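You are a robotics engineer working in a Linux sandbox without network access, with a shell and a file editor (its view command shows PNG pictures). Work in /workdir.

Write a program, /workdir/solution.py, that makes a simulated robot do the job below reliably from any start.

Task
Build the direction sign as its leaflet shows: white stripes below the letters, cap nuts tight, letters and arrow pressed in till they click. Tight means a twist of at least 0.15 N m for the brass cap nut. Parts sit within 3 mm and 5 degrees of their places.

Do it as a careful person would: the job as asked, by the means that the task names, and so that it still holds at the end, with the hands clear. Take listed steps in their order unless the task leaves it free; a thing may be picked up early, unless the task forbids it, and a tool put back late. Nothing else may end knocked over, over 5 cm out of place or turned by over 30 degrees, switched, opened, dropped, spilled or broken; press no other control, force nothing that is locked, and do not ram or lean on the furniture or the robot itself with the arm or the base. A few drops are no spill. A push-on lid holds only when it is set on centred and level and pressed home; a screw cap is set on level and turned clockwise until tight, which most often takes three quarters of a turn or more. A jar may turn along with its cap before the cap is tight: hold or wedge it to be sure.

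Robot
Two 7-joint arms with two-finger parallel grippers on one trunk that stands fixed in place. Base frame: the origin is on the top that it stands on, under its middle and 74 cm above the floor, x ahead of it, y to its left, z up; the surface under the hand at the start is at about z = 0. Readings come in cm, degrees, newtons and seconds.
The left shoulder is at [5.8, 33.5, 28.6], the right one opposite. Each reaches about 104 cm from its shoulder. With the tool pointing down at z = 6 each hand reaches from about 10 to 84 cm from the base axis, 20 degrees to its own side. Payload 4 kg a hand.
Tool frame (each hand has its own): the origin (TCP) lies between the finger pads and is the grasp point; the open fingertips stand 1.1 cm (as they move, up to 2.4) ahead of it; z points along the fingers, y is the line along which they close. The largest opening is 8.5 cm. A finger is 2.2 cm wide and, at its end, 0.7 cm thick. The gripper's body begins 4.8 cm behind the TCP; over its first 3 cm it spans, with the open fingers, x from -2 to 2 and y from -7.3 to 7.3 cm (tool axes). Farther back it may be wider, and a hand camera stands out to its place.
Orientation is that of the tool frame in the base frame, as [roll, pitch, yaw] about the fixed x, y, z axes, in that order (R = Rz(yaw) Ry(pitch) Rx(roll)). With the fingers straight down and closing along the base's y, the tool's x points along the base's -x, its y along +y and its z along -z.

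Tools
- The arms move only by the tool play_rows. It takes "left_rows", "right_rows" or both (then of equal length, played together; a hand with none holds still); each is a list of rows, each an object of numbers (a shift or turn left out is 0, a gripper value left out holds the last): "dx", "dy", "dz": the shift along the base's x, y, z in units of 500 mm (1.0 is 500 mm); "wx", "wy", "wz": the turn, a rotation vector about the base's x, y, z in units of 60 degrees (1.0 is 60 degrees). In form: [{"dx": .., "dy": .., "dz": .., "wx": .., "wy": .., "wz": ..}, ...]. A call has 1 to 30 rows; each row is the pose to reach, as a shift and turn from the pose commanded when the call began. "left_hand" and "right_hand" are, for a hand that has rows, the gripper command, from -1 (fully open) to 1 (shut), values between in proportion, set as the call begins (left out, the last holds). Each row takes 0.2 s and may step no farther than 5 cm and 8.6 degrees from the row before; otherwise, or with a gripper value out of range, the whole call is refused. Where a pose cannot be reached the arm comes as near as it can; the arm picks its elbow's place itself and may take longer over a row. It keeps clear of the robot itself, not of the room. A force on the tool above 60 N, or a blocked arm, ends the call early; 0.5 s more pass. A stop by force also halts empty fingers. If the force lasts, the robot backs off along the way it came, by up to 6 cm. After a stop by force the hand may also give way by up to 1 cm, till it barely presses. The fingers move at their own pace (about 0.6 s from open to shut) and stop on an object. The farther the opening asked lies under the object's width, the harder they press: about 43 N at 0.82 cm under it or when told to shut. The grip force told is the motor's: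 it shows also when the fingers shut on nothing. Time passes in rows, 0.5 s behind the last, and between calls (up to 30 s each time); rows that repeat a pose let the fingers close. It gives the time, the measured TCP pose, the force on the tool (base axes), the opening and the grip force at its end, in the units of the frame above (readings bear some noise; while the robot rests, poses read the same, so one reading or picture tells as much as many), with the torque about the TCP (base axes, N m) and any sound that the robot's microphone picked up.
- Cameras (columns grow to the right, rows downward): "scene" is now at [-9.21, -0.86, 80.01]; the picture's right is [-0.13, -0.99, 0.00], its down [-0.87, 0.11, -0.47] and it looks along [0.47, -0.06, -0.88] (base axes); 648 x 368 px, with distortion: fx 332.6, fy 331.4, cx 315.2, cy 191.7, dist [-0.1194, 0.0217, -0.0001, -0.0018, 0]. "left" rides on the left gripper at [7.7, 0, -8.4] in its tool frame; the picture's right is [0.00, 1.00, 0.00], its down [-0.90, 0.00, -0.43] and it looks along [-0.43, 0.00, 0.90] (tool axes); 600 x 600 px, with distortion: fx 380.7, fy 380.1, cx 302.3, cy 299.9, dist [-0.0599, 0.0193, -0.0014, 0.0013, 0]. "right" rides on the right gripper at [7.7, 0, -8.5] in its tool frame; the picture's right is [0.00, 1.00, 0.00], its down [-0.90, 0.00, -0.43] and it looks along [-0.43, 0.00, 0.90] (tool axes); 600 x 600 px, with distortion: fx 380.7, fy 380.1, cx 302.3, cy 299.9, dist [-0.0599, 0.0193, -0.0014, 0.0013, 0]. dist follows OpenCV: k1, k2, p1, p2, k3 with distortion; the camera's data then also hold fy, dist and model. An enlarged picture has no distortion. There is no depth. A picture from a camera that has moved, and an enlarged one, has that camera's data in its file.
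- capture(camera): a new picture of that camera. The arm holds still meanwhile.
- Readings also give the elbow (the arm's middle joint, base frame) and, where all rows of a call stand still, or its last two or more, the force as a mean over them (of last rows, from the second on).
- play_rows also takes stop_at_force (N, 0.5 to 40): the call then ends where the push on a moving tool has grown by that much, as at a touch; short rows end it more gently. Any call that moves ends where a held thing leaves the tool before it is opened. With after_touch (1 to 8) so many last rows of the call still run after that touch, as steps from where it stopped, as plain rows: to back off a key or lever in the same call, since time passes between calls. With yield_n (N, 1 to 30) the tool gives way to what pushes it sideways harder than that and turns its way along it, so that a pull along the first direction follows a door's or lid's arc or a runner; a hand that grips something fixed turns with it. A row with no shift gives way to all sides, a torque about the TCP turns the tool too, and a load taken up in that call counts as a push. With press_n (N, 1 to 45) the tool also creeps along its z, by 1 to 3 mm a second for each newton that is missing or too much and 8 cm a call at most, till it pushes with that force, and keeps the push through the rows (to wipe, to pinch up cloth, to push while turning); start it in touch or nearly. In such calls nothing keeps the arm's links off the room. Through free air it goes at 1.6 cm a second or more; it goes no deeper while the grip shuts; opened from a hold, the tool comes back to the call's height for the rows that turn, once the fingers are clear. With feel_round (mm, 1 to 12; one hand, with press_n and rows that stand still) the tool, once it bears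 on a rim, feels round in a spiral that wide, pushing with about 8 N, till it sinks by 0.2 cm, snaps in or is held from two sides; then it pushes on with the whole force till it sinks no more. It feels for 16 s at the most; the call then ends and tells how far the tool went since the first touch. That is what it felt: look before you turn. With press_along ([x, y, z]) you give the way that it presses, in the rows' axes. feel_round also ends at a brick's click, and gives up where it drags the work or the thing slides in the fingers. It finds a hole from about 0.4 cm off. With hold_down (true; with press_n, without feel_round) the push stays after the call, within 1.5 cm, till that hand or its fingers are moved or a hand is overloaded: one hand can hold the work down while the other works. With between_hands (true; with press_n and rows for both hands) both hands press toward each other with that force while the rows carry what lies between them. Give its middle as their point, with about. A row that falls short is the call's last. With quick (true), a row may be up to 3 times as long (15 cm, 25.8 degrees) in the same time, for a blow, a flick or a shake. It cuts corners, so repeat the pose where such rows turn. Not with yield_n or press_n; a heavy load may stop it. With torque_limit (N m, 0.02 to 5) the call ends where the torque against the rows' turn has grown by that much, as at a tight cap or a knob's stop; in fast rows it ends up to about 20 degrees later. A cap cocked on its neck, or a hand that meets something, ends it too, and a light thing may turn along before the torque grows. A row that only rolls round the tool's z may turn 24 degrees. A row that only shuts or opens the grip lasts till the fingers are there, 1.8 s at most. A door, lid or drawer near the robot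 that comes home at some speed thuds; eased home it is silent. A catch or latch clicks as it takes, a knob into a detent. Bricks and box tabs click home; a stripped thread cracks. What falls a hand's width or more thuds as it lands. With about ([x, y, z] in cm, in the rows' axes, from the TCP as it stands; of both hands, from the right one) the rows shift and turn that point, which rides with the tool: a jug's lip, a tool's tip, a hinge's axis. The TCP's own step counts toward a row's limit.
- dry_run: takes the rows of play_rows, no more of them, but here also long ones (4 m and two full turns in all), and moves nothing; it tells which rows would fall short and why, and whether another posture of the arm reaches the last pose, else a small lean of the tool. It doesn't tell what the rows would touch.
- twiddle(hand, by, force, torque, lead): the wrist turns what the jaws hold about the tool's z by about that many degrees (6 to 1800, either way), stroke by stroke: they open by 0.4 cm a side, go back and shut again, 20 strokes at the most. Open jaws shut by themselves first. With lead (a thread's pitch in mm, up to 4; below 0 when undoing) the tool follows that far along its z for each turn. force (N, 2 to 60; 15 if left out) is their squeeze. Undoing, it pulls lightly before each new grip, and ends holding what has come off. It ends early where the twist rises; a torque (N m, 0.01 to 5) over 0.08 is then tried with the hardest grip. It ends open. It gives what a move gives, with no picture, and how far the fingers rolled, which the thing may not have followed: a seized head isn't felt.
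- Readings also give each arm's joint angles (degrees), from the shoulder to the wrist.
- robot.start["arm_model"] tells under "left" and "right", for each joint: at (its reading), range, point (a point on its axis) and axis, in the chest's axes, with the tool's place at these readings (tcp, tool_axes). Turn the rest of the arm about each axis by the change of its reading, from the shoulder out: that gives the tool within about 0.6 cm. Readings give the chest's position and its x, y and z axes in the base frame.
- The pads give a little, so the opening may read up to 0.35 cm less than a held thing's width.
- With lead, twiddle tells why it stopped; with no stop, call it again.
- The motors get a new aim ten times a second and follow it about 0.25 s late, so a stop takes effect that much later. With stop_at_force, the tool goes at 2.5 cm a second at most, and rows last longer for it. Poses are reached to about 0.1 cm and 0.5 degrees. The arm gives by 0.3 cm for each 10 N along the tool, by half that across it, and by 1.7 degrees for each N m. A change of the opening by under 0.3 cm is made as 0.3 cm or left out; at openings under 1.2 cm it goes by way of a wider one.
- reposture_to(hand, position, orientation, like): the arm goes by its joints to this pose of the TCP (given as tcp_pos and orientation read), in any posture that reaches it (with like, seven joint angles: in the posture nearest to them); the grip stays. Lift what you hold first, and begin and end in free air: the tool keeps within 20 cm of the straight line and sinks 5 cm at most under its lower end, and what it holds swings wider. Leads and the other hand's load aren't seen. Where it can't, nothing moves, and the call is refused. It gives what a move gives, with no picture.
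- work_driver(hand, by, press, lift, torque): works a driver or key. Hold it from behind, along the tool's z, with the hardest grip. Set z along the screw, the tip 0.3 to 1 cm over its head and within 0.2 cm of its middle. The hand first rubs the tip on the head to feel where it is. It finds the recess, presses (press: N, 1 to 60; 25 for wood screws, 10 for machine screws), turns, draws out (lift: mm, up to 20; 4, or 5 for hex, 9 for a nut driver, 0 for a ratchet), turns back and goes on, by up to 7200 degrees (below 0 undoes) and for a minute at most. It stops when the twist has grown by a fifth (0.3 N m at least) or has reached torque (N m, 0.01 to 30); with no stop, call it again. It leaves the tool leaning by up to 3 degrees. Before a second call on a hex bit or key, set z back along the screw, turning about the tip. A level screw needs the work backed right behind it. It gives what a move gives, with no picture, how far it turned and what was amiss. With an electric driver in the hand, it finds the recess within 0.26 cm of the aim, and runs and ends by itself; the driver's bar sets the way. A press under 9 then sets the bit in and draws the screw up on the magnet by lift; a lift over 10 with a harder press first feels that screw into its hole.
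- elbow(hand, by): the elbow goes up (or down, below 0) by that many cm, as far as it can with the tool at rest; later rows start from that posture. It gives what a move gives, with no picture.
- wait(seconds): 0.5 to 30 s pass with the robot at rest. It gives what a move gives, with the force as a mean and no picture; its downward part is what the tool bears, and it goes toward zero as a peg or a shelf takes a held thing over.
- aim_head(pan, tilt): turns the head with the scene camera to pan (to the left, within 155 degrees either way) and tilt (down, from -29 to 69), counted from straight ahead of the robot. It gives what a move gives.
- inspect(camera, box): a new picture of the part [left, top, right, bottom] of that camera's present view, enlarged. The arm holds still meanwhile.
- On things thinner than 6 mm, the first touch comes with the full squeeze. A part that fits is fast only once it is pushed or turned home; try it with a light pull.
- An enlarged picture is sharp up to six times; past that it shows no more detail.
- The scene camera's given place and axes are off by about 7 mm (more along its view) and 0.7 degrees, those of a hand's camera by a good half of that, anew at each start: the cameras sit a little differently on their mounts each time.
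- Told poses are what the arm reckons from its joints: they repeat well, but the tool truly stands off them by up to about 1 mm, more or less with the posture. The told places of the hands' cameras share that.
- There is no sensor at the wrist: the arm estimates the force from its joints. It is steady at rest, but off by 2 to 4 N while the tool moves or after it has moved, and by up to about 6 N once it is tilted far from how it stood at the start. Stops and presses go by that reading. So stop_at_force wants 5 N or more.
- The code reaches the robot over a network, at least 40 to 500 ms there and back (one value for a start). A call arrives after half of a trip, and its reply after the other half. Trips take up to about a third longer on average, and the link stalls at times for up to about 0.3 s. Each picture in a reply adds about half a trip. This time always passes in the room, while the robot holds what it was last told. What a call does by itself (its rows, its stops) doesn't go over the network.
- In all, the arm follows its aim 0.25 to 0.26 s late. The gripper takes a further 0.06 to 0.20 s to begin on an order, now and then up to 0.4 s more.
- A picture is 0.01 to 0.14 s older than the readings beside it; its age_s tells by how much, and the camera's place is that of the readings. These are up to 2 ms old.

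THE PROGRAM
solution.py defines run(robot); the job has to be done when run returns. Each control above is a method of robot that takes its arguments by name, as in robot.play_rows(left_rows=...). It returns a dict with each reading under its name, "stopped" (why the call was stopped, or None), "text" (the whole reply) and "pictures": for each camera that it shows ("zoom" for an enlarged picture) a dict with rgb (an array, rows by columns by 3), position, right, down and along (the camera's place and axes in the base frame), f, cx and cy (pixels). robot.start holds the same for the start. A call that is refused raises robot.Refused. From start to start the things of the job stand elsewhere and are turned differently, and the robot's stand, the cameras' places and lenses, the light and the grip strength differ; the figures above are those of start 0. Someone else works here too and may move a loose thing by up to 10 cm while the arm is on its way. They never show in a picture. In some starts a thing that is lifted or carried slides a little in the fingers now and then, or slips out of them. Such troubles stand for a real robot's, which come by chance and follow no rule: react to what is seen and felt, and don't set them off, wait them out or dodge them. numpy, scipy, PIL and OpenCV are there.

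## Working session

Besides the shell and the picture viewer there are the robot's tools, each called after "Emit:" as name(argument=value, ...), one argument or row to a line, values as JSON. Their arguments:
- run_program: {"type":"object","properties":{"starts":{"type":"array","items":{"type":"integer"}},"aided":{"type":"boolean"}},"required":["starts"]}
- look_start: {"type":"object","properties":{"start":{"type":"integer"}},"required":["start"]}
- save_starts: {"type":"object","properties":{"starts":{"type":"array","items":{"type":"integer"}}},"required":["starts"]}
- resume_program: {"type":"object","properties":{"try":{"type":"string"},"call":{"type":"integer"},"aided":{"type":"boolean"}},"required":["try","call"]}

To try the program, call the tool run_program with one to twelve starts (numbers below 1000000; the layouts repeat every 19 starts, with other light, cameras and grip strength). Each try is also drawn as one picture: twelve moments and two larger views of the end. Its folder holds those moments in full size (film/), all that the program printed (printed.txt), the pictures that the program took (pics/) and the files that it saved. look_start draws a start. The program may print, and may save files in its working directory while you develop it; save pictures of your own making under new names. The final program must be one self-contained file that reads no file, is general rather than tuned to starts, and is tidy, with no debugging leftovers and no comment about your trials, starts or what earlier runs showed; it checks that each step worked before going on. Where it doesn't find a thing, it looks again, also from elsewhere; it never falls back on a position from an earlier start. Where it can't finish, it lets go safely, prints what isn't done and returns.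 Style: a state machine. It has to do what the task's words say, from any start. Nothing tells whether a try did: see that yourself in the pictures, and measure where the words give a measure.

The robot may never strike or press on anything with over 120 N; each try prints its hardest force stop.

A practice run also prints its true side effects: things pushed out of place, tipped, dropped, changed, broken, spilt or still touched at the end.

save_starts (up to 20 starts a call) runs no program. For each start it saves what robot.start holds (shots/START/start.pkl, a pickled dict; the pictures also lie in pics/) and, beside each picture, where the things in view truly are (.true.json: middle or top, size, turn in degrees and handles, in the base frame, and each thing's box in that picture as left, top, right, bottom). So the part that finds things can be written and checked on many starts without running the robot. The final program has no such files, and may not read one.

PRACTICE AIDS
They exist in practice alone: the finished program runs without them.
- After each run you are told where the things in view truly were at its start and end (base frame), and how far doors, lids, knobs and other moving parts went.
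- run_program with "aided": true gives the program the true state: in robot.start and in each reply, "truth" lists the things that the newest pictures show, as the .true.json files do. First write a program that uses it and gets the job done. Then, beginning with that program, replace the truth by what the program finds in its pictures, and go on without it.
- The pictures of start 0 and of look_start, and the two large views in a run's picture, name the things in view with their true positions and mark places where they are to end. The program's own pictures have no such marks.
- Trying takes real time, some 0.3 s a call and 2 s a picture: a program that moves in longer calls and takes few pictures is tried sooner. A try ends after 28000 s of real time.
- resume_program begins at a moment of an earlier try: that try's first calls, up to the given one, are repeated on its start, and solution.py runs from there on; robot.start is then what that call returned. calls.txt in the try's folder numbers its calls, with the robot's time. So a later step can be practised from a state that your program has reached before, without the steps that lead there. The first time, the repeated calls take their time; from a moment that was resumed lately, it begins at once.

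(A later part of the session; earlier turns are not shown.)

```bash
cd /workdir && wc -l src/*.py && cat mk.sh && cat dev/L dev/V
```

```text
    78 src/00_debug.py
    97 src/10_geometry.py
   150 src/20_arm.py
   130 src/25_pictures.py
   379 src/30_body.py
   197 src/40_shapes.py
   145 src/45_fitting.py
   170 src/50_bench.py
   287 src/55_grasps.py
    93 src/60_finding.py
   162 src/62_small.py
   230 src/70_eyes.py
   167 src/75_watching.py
   539 src/80_job.py
  2824 total
#!/bin/bash
# ./mk.sh [exp.py]: debug build; ./mk.sh -f: final build without the DEBUG lines
cd /workdir
if [ "$1" = -f ]; then cat src/[1-9]*.py | grep -v '^ *DEBUG' > solution.py
else cat src/[1-9]*.py src/00_debug.py > solution.py; cp solution.py dev/sol.py; for f in "$@"; do cat "$f" >> solution.py; done; fi
python3 -m py_compile solution.py && wc -l solution.py
#!/bin/bash
# L run from to [pattern]
awk -v a=$2 -v b=$3 '{ if (match($0,/^\[[0-9]+/)) c=substr($0,2,RLENGTH-1)+0; else if ($0 ~ /^  +\[/) next; if (c>=a && c<=b) print }' /workdir/runs/$1/log.txt | grep -E "${4:-.}" | sed 's/  */ /g' | cut -c1-${W:-170}
#!/usr/bin/env python3
# V run name... : montage of debug pictures
import sys,cv2,numpy as np,glob,os
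sys.path.insert(0,'/workdir/dev'); from mont import mont
ims,ls=[],[]; run=None
for a in sys.argv[1:]:
    if 'start' in a: run=a; continue
    for f in sorted(glob.glob(f'/workdir/runs/{run}/d{a.zfill(4) if a.isdigit() else a}*.jpg')): ims.append(cv2.imread(f)[:,:,::-1]); ls.append(run[4:]+' '+os.path.basename(f)[1:-4])
mont(ims,'/workdir/view/a.png',cols=int(os.environ.get('C',min(3,len(ims)))),size=int(os.environ.get('S',500)),labels=ls)
```

```bash
cd /workdir && cat src/80_job.py | sed -n 1,420p
```

```text
# ---------------------------------------------------------------- the job

ROLL_STEP, PRESS_FORCE, PLATE_PULL = 22.5, 45, 4.7
NUT_GRIP = 0.3 + finger_reach(NUT_WIDTH)       # the TCP's height over a nut's seat while it is turned
MOST_TROUBLES, SPARE_TRIES = 30, 8


def load_spheres(shape, held):
    """Spheres round a held part, in the tool frame."""
    if shape.radius < 4:
        return np.array([(*apply(held, shape.middle), shape.radius)])
    return np.array([(*apply(held, (x, y, 0.3)), 2.0) for x in np.linspace(-12.6, 12.6, 10) for y in (-1.5, 1.5)])


class Job:
    """A state machine: each state is a method that returns the next one, or raises Trouble."""

    def __init__(self, robot):
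        self.body, self.bench = Body(robot), Bench()
        self.eyes = Eyes(self.body, self.bench)
        self.watcher = Watcher(self.eyes)
        self.hand = HANDS[0]
        self.ready = False
        self.troubles, self.last_trouble, self.surveyed_at = 0, None, 0
        self.tries = dict.fromkeys(ORDER, 0)
        self.faults, self.reviewed = [], set()
        self.begin(None)

    def begin(self, part):
        """Forgets all about the last part."""
        self.part = part
        self.transfer = self.first_view = self.axis = None
        self.seat = None            # where the part is going, relative to the plate
        self.held = None            # its pose in the tool frame while the fingers have it
        self.placed = False         # it has been let go at its seat
        self.fast = False           # it has been turned tight or pressed home
        self.misses = self.efforts = self.to_turn = self.body.clicks = 0

    def run(self, state):
        while state:
            DEBUG_STEP(self, state)
            try:
                state = state()
            except Exception as trouble:
                DEBUG; isinstance(trouble, Trouble) or DEBUG("CRASH", __import__("traceback").format_exc())
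                DEBUG("TROUBLE", trouble, self.body.tool(self.hand)[:3, 3].round(1), self.body.opening(self.hand))
                self.last_trouble = str(trouble)
                self.troubles += 1
                if self.troubles > MOST_TROUBLES + 4:
                    break
                state = self.recover
        self.report()

    def report(self):
        faults = self.faults + [f"{len(self.bench.free_seats(kind))} {kind} not built in" for kind in self.bench.to_do()]
        print(f"Not done: {'; '.join(faults)}. The last trouble: {self.last_trouble}." if faults else "The sign is built.")
        DEBUG; print("troubles", self.troubles)

    def tool_for(self, height):
        """The tool pose at which the held part is so far above its goal."""
        return shift(z=height) @ self.transfer.goal @ inverse(self.held)

    def height(self):
        return (self.body.tool(self.hand) - self.tool_for(0))[2, 3]

    def planner(self):
        return Planner(self.body, self.bench, self.part, self.eyes.grid[self.eyes.unseen])

    def plan(self):
        """Works out how to take the part; returns the state to go on with."""
        kind, plate = self.part.kind, self.bench.plate.frame
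        self.transfer, final = self.planner().plan([plate @ seat for seat in self.bench.free_seats(kind)], kind == "nut", 0.57 * (kind == "I"))
        if self.transfer is None:
            doubtful = [part for part in self.bench.loose if part is not self.part and part.worth < 0.4 and distance(part.frame, self.part.frame) < 6]
            self.bench.loose = [part for part in self.bench.loose if part not in doubtful]
            return self.plan() if doubtful else self.sweep
        self.hand = self.transfer.hand
        self.seat = min(self.bench.free_seats(kind), key=lambda seat: distance(plate @ seat, self.transfer.goal)) if final else None
        DEBUG("plan", kind, self.part.middle.round(1), self.hand, "final" if final else "by way of", self.transfer.goal[:3, 3].round(1), round(angle_between(self.transfer.goal[:3, 2], UP)), "cost", round(self.transfer.cost, 1), "grasp", self.transfer.grasp.width, self.transfer.grasp.angle, round(self.transfer.grasp.offset, 2), self.transfer.grasp.depth, round(self.transfer.grasp.quality, 2))
        return self.take

    # ---- finding and taking a part

    def set_up(self):
        self.eyes.set_up()
        self.ready = True
        return self.make_room

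    def nut_postures(self, seat):
        """The ways in which a hand can stand round a nut in a seat and turn it, with their costs."""
        ways = []
        for hand, yaw in itertools.product(HANDS, range(0, 360, 30)):
            tool = pointing_down(seat[:3, 3] + NUT_GRIP * UP, yaw)
            rolled = [tool @ spin(z=angle) for angle in range(0, FIRST_STROKE + 1, 27)]
            _, cost = self.body.reach(hand, [shift(z=HOVER) @ tool] + rolled, opening=NUT_WIDTH + FINGER_PLAY)
            ways += [(cost, hand, tool)] * math.isfinite(cost)
        return ways

    def make_room(self):
        """If the plate lies too close to the robot for all nuts to be turned, pulls it off a little by a stud."""
        body, plate = self.body, self.bench.plate

        def room(frame):
            return min(3, *(len(self.nut_postures(frame @ seat)) for seat in seats("nut")))

        before, options = room(plate.frame), []
        for stud in STUDS if before < 3 else ():
            moved = plate.frame @ shift(*PLATE_PULL * unit(stud))
            pushed = [part for part in self.bench.fixtures + self.bench.loose
                      if plate.shape.gap(apply(inverse(moved) @ part.frame, part.shape.edges[:, :3])).min() < 0.3]
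            gain = room(moved) - before - sum(0.6 if part in self.bench.loose else 3 for part in pushed)
            for hand, yaw in itertools.product(HANDS, range(0, 360, 45)) if gain > 0 else ():
                tool = pointing_down(apply(plate.frame, (*stud, STUD_TOP - 1.5 + finger_reach(0))), yaw)
                poses = [shift(z=HOVER) @ tool, tool, moved @ inverse(plate.frame) @ tool]
                options.append((body.reach(hand, poses, opening=3)[1] - 5 * gain, hand, poses))
        cost, hand, poses = min(options, key=lambda option: option[0], default=(math.inf, None, None))
        DEBUG("room", before, cost, hand, poses and (poses[2] - poses[1])[:3, 3])
        if math.isfinite(cost):
            self.hand = hand
            body.travel(hand, poses[0], poses[1:], 3)
            if body.line(hand, poses[1], step=0.5, stop_at_force=10) or abs(body.grip(hand, 0, 1) - 0.5) > 0.3:
                raise Trouble("the fingers missed the plate's stud")
            for _ in range(2):
                body.line(hand, shift(*(poses[2] - body.tool(hand))[:2, 3]) @ body.aims[hand], step=0.4, stop_at_force=30)
            body.grip(hand, 3)
            self.let_go()
            self.eyes.survey()
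        return self.choose

    def choose(self):
        """Picks the next part in the leaflet's order. A letter that cannot be done is left out."""
        self.begin(None)
        if self.troubles > MOST_TROUBLES:
            return self.finish
        tired = [kind for kind in self.bench.to_do() if self.tries[kind] > SPARE_TRIES + 2 * KIT.get(kind, 1)]
        kind = next((kind for kind in self.bench.to_do() if not (kind in LETTERS and kind in tired)), None)
        if kind is None or kind in tired:
            return self.review
        self.tries[kind] += 1
        if self.troubles >= self.surveyed_at + 3:
            self.surveyed_at = self.troubles
            self.eyes.survey()
        parts = self.eyes.hunt(kind)
        if not parts:
            self.tries[kind] += SPARE_TRIES
            raise Trouble(f"no {kind} was found")
        here = self.body.tool(self.hand)[:3, 3]
        self.begin(min(parts, key=lambda part: (part.failures, part.worth < 0.4, np.linalg.norm(part.middle - here))))
        with contextlib.suppress(Trouble):
            self.plan()
        return self.look

    def look(self):
        """Finds the part anew from above and plans its way from where it really lies."""
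        yaw = yaw_of(self.transfer.start @ self.transfer.grasp.tool if self.transfer else self.body.tool(self.hand))
        self.part, self.first_view = self.watcher.find_again(self.part, self.hand, yaw)
        if self.part is None:
            return self.choose
        self.seat = self.bench.seat_of(self.part)
        if self.seat is not None:
            self.bench.loose.remove(self.part)
            self.placed = True
            return self.check
        return self.plan()

    def sweep(self):
        """Pushes a part that cannot be taken as it lies to where there is more room."""
        body, (self.hand, path) = self.body, self.planner().sweep()
        DEBUG("sweep", self.part.middle.round(1), self.hand, path[1][:3, 3].round(1), path[-1][:3, 3].round(1), path[1][:3, 2].round(2))
        body.travel(self.hand, path[0], path[1:], 0)
        if body.line(self.hand, path[1], step=0.5, stop_at_force=12):
            raise Trouble("the fingers touched something")
        body.line(self.hand, path[-1], step=0.5, stop_at_force=15)
        self.part.frame = pose((body.tool(self.hand) - path[1])[:3, 3]) @ self.part.frame
        body.move(self.hand, pose(0.1 * (path[1] - path[-1])[:3, 3] + 0.4 * UP) @ body.tool(self.hand))
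        self.let_go()
        return self.choose

    def take(self):
        body, hand, part, grasp = self.body, self.hand, self.part, self.transfer.grasp
        tool = self.transfer.start @ grasp.tool
        body.travel(hand, tool @ shift(z=-HOVER), [tool], grasp.width + FINGER_PLAY)
        frame = self.watcher.refine(hand, part, self.transfer.start, self.first_view)
        if frame is None:
            raise Trouble(f"the {part.kind} is not where it was")
        change = twist_between(self.transfer.start, frame)
        part.frame = self.transfer.start = frame
        depth = grasp.pinch.depths(frame, grasp.angle, lambda points: self.bench.gap(points, part))[grasp.offset]
        if np.linalg.norm(change[:3]) > 0.6 or np.linalg.norm(change[3:]) > 5 or depth < grasp.depth - 0.16:
            self.misses += 1
            if self.misses > 3:
                raise Trouble(f"the pictures do not agree on how the {part.kind} lies")
            return self.plan()
        self.misses = 0
        grasp = self.transfer.grasp = Grasp(grasp.pinch, grasp.angle, grasp.offset, min(depth, grasp.depth), grasp.flipped)
        tool = frame @ grasp.tool
        body.move(hand, tool @ shift(z=-HOVER), tool @ shift(z=-2.2), step=2)
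        if body.line(hand, tool, step=0.5, stop_at_force=10):
            raise Trouble("the fingers touched something")
        body.grip(hand, 0, 1)
        DEBUG("gripped", body.opening(hand), body.reading[hand + "_finger_force"], body.force(hand), twist_between(tool, body.tool(hand)).round(3))
        if not self.holding():
            raise Trouble(f"the fingers missed the {part.kind}")
        self.bench.loose.remove(part)
        self.hold(inverse(grasp.tool))
        body.rise(hand)
        return self.put_down if self.seat is None else self.aim

    def hold(self, held):
        self.held = held
        self.body.arms[self.hand].load = np.zeros((0, 4)) if held is None else load_spheres(self.part.shape, held)

    def holding(self):
        return abs(self.body.opening(self.hand) - self.transfer.grasp.width + 0.1) < 0.4

    def check_held(self):
        """Finds how the part lies in the fingers; returns the picture."""
        body, hand, part = self.body, self.hand, self.part
        picture = body.view_of(hand, apply(body.tool(hand) @ self.held, part.shape.middle), part.shape.radius + 1.5)
        held = self.watcher.in_hand(hand, part, self.held, picture) if self.holding() else None
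        if held is None:
            raise Trouble(f"the {part.kind} is not in the fingers as it should be")
        self.hold(held)
        return self.with_load(picture)

    def with_load(self, picture):
        picture.cover.append((self.part.shape, self.body.tool(self.hand) @ self.held))
        return picture

    def let_go(self):
        """Opens the fingers if they grip something, and backs off along them."""
        body, hand = self.body, self.hand
        if body.reading[hand + "_finger_force"] > 8 and body.opening(hand) > 0.1:
            body.grip(hand, body.opening(hand) + FINGER_PLAY, 2)
        self.hold(None)
        body.line(hand, body.tool(hand) @ shift(z=-HOVER), step=1.5)

    def set_down(self, tool):
        """Lowers the part to a tool pose, or till it touches, and leaves it there."""
        self.body.line(self.hand, tool, step=0.3, stop_at_force=8)
        self.part.frame = self.body.tool(self.hand) @ self.held
        self.bench.loose.append(self.part)
        self.let_go()
        return self.choose

    def put_down(self):
        """Puts the part on the table, from where it can be taken in a better way."""
        self.body.travel(self.hand, self.tool_for(3), [self.tool_for(0)])
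        self.check_held()
        self.body.move(self.hand, self.tool_for(2))
        return self.set_down(self.tool_for(0))

    # ---- building it in

    def stations(self):
        """Poses near the goal from which the camera sees the sign past the held part: for a slat, one for each end."""
        body, hand, plate = self.body, self.hand, self.bench.plate.frame
        over = self.tool_for(entry_depth(self.part.kind))
        if self.part.kind not in ROW_ACROSS:
            return [shift(z=8 if body.reach(hand, [shift(z=8) @ over, over])[0] is not None else 3) @ over]
        sign, options = self.bench.whole_sign(), []
        for x, y in itertools.product((-14, -8, 0, 8, 14), (-10, 10)):
            tool = shift(z=10) @ over @ shift(x, y)
            posture, _ = body.reach(hand, [tool, over], TRAVEL_FLOOR)
            if posture is not None:
                view = body.foreseen(hand, tool, posture)
                points = sign.edges_seen_from(apply(inverse(plate), view.eye))[0]
                points = points[view.shows(apply(plate, points), [(self.part.shape, tool @ self.held)], 0.3)]
                options.append(([np.sum(np.linalg.norm(points - apply(self.seat, (along, 0, 0)), axis=1) < 4) * view.scale(
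                    apply(plate @ self.seat, (along, 0, 0))) for along in (-STUD_ALONG, STUD_ALONG)], tool))
        return [max(options, key=lambda option: option[0][end], default=(0, shift(z=3) @ over))[1] for end in (0, 1)]

    def aim(self):
        """Finds the held part and its seat in the same pictures."""
        body, hand, kind = self.body, self.hand, self.part.kind
        pictures = []
        for station in self.stations():
            body.travel(hand, station, [self.tool_for(entry_depth(kind) + 2), self.tool_for(0)])
            self.check_held()
            pictures.append(self.with_load(body.picture(hand)))
        if not self.watcher.locate_sign(pictures, (0.6, 0.4) + COARSE_TO_FINE):
            return self.follow_sign
        self.set_goal(self.bench.plate.frame @ self.seat)
        body.move(hand, self.tool_for(entry_depth(kind) + 2))
        body.rest(hand)
        close = self.check_held()
        pictures.append(self.with_load(body.picture(hand)))
        if not self.watcher.locate_sign(pictures, COARSE_TO_FINE[2:]):
            return self.follow_sign
        self.set_goal(self.watcher.locate_seat(kind, self.seat, [pictures[-1], close]))
        return self.insert

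    def set_goal(self, seat):
        """Of the ways in which the part fits its seat, it keeps the one that was planned."""
        self.transfer.goal = min(equivalents(self.part.kind, seat), key=lambda frame: np.linalg.norm(twist_between(frame, self.transfer.goal)[3:]))

    def follow_sign(self):
        """The sign is not where it was: finds it again from the head."""
        self.misses += 1
        self.eyes.find_plate()
        if self.misses > 2:
            raise Trouble("the sign does not look as it should")
        self.set_goal(self.bench.plate.frame @ self.seat)
        return self.aim

    def insert(self):
        body, hand, kind = self.body, self.hand, self.part.kind
        above = self.tool_for(entry_depth(kind) + 0.4)
        body.move(hand, above, step=1)
        body.trim(hand, above)
        DEBUG("over the seat", twist_between(above, body.tool(hand)).round(3), body.force(hand))
        body.line(hand, self.tool_for(release_height(kind)), step=0.2, stop_at_force=10)
        DEBUG("inserted", kind, "height", round(self.height(), 3), body.force(hand), twist_between(self.tool_for(self.height()), body.tool(hand)).round(3))
        if not self.gone_in() and kind != "nut":
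            self.feel()
        if self.gone_in():
            return self.start_thread if kind == "nut" else self.release
        self.misses += 1
        if self.misses > 3:
            raise Trouble(f"the {kind} does not go in")
        return self.aim

    def gone_in(self):
        kind = self.part.kind
        if not self.holding():
            raise Trouble(f"the {kind} has left the fingers")
        return self.height() < (entry_depth(kind) + 0.15 if kind == "nut" else 1.5 if kind == "barrel" else release_height(kind) + 0.25)

    def feel(self):
        """Feels round for the holes with a light push, and goes on into them."""
        body, hand, kind = self.body, self.hand, self.part.kind
        body.play(hand, [body.aims[hand]] * 2, press_n=9, feel_round=3, press_along=[0, 0, -1])
        DEBUG("felt", round(self.height(), 3), body.force(hand), twist_between(self.tool_for(self.height()), body.tool(hand)).round(3))
        if release_height(kind) + 0.1 < self.height() < entry_depth(kind) - 0.2:
            body.line(hand, shift(z=release_height(kind) - self.height()) @ body.tool(hand), step=0.2, stop_at_force=10)

    def release(self):
        self.placed = True
        self.let_go()
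        return self.check

    def check(self):
        """Looks whether the part is in its seat, and has it made fast if it still has to be."""
        kind, seat = self.part.kind, self.bench.plate.frame @ self.seat
        near = distance(self.body.tool(self.hand), seat) < 12
        height = self.watcher.seated(self.hand, kind, self.seat) if near else None
        if height is None:
            self.hand, _ = self.watcher.find_sign(self.hand)
            seat = self.bench.plate.frame @ self.seat
            self.hand = self.watcher.view_from_above(seat[:3, 3], 20, self.hand, yaw_of(self.body.tool(self.hand)))
            height = self.watcher.seated(self.hand, kind, self.seat)
        if height is None:
            self.part.frame, self.placed = seat, False
            self.watcher.find_again(self.part, self.hand, yaw_of(self.body.tool(self.hand)))
            raise Trouble(f"the {kind} is not in its seat")
        if kind in LETTERS:
            self.fast = self.efforts > 0 and height < 0.1 and self.body.clicks > 0
        if (kind in LETTERS or kind == "nut") and not self.fast:
            self.efforts += 1
            if self.efforts <= 3:
                return self.press if kind in LETTERS else self.return_to_nut
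            if not (kind in LETTERS and self.body.clicks):
                self.faults.append(f"the {kind} is in place but not fast")
        self.bench.built.append(Part(kind, self.seat))
        return self.choose

    # ---- nuts

    def start_thread(self):
        """Turns the nut on its stud with a light push, until it can be let go."""
        body, hand = self.body, self.hand
        tool = body.tool(hand)
        about = pose(apply(tool, self.held[:3, 3]))
        self.placed = True
        self.hold(None)
        if body.line(hand, *(shift(z=-0.15) @ about @ spin(z=-angle) @ inverse(about) @ tool for angle in np.linspace(0, FIRST_STROKE, 18))):
            raise Trouble("the hand was stopped at the nut")
        self.axis, self.to_turn = about[:3, 3], 360 * NUT_TURNS - FIRST_STROKE
        return self.tighten

    def return_to_nut(self):
        """Brings a hand back round a nut that is on its stud."""
        body, ways = self.body, self.nut_postures(self.bench.plate.frame @ self.seat)
        if not ways:
            raise Trouble("no hand gets round the nut")
        _, self.hand, tool = min(ways, key=lambda way: way[0] + 4 * (self.efforts % 2 == (way[1] != self.hand)))
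        body.travel(self.hand, shift(z=HOVER) @ tool, [tool], NUT_WIDTH + FINGER_PLAY)
        height = self.watcher.seated(self.hand, "nut", self.seat)
        self.axis = apply(self.bench.plate.frame, self.seat[:3, 3])
        if height is None or body.line(self.hand, self.at_nut(yaw_of(tool)), step=0.5, stop_at_force=10):
            raise Trouble("the fingers do not get round the nut")
        self.to_turn = 360 * max(height / NUT_PITCH, 1)
        return self.tighten

    def at_nut(self, yaw):
        """The tool pose for turning the nut."""
        return pointing_down((*self.axis[:2], (self.bench.plate.frame @ self.seat)[2, 3] + NUT_GRIP), yaw)

    def roll_room(self, tool, way):
        """The angles through which the hand can roll from a pose where it stands, one for each row."""
        arm = self.body.arms[self.hand]
        posture, angles = self.body.posture(self.hand), []
        least = min(4, arm.limit_room(posture) - 0.5)
        for angle in way * ROLL_STEP * np.arange(1, 12):
            wrist = max(abs(posture[6]), 130)
            (posture,), (reached,) = arm.settle(posture, tool @ spin(z=angle))
            if (not reached or arm.limit_room(posture) < least or abs(posture[6]) > wrist
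                    or self.body.clearance(self.hand, posture, None, False)[0] < 0.3):
                break
            angles.append(angle)
        return angles

    def roll(self, way, most=360):
        """Rolls the hand about the nut's axis, clockwise with the thread's lead or back; returns by how much."""
        body, hand = self.body, self.hand
        tool = self.at_nut(yaw_of(body.aims[hand]))
        angles = self.roll_room(tool, way)[:math.ceil(most / ROLL_STEP)]
        rolled = [tool @ spin(z=angle) @ shift(z=max(angle, 0) / 360 * NUT_PITCH) for angle in angles]
        if body.play(hand, subdivide(body.aims[hand], [tool]) + rolled):
```

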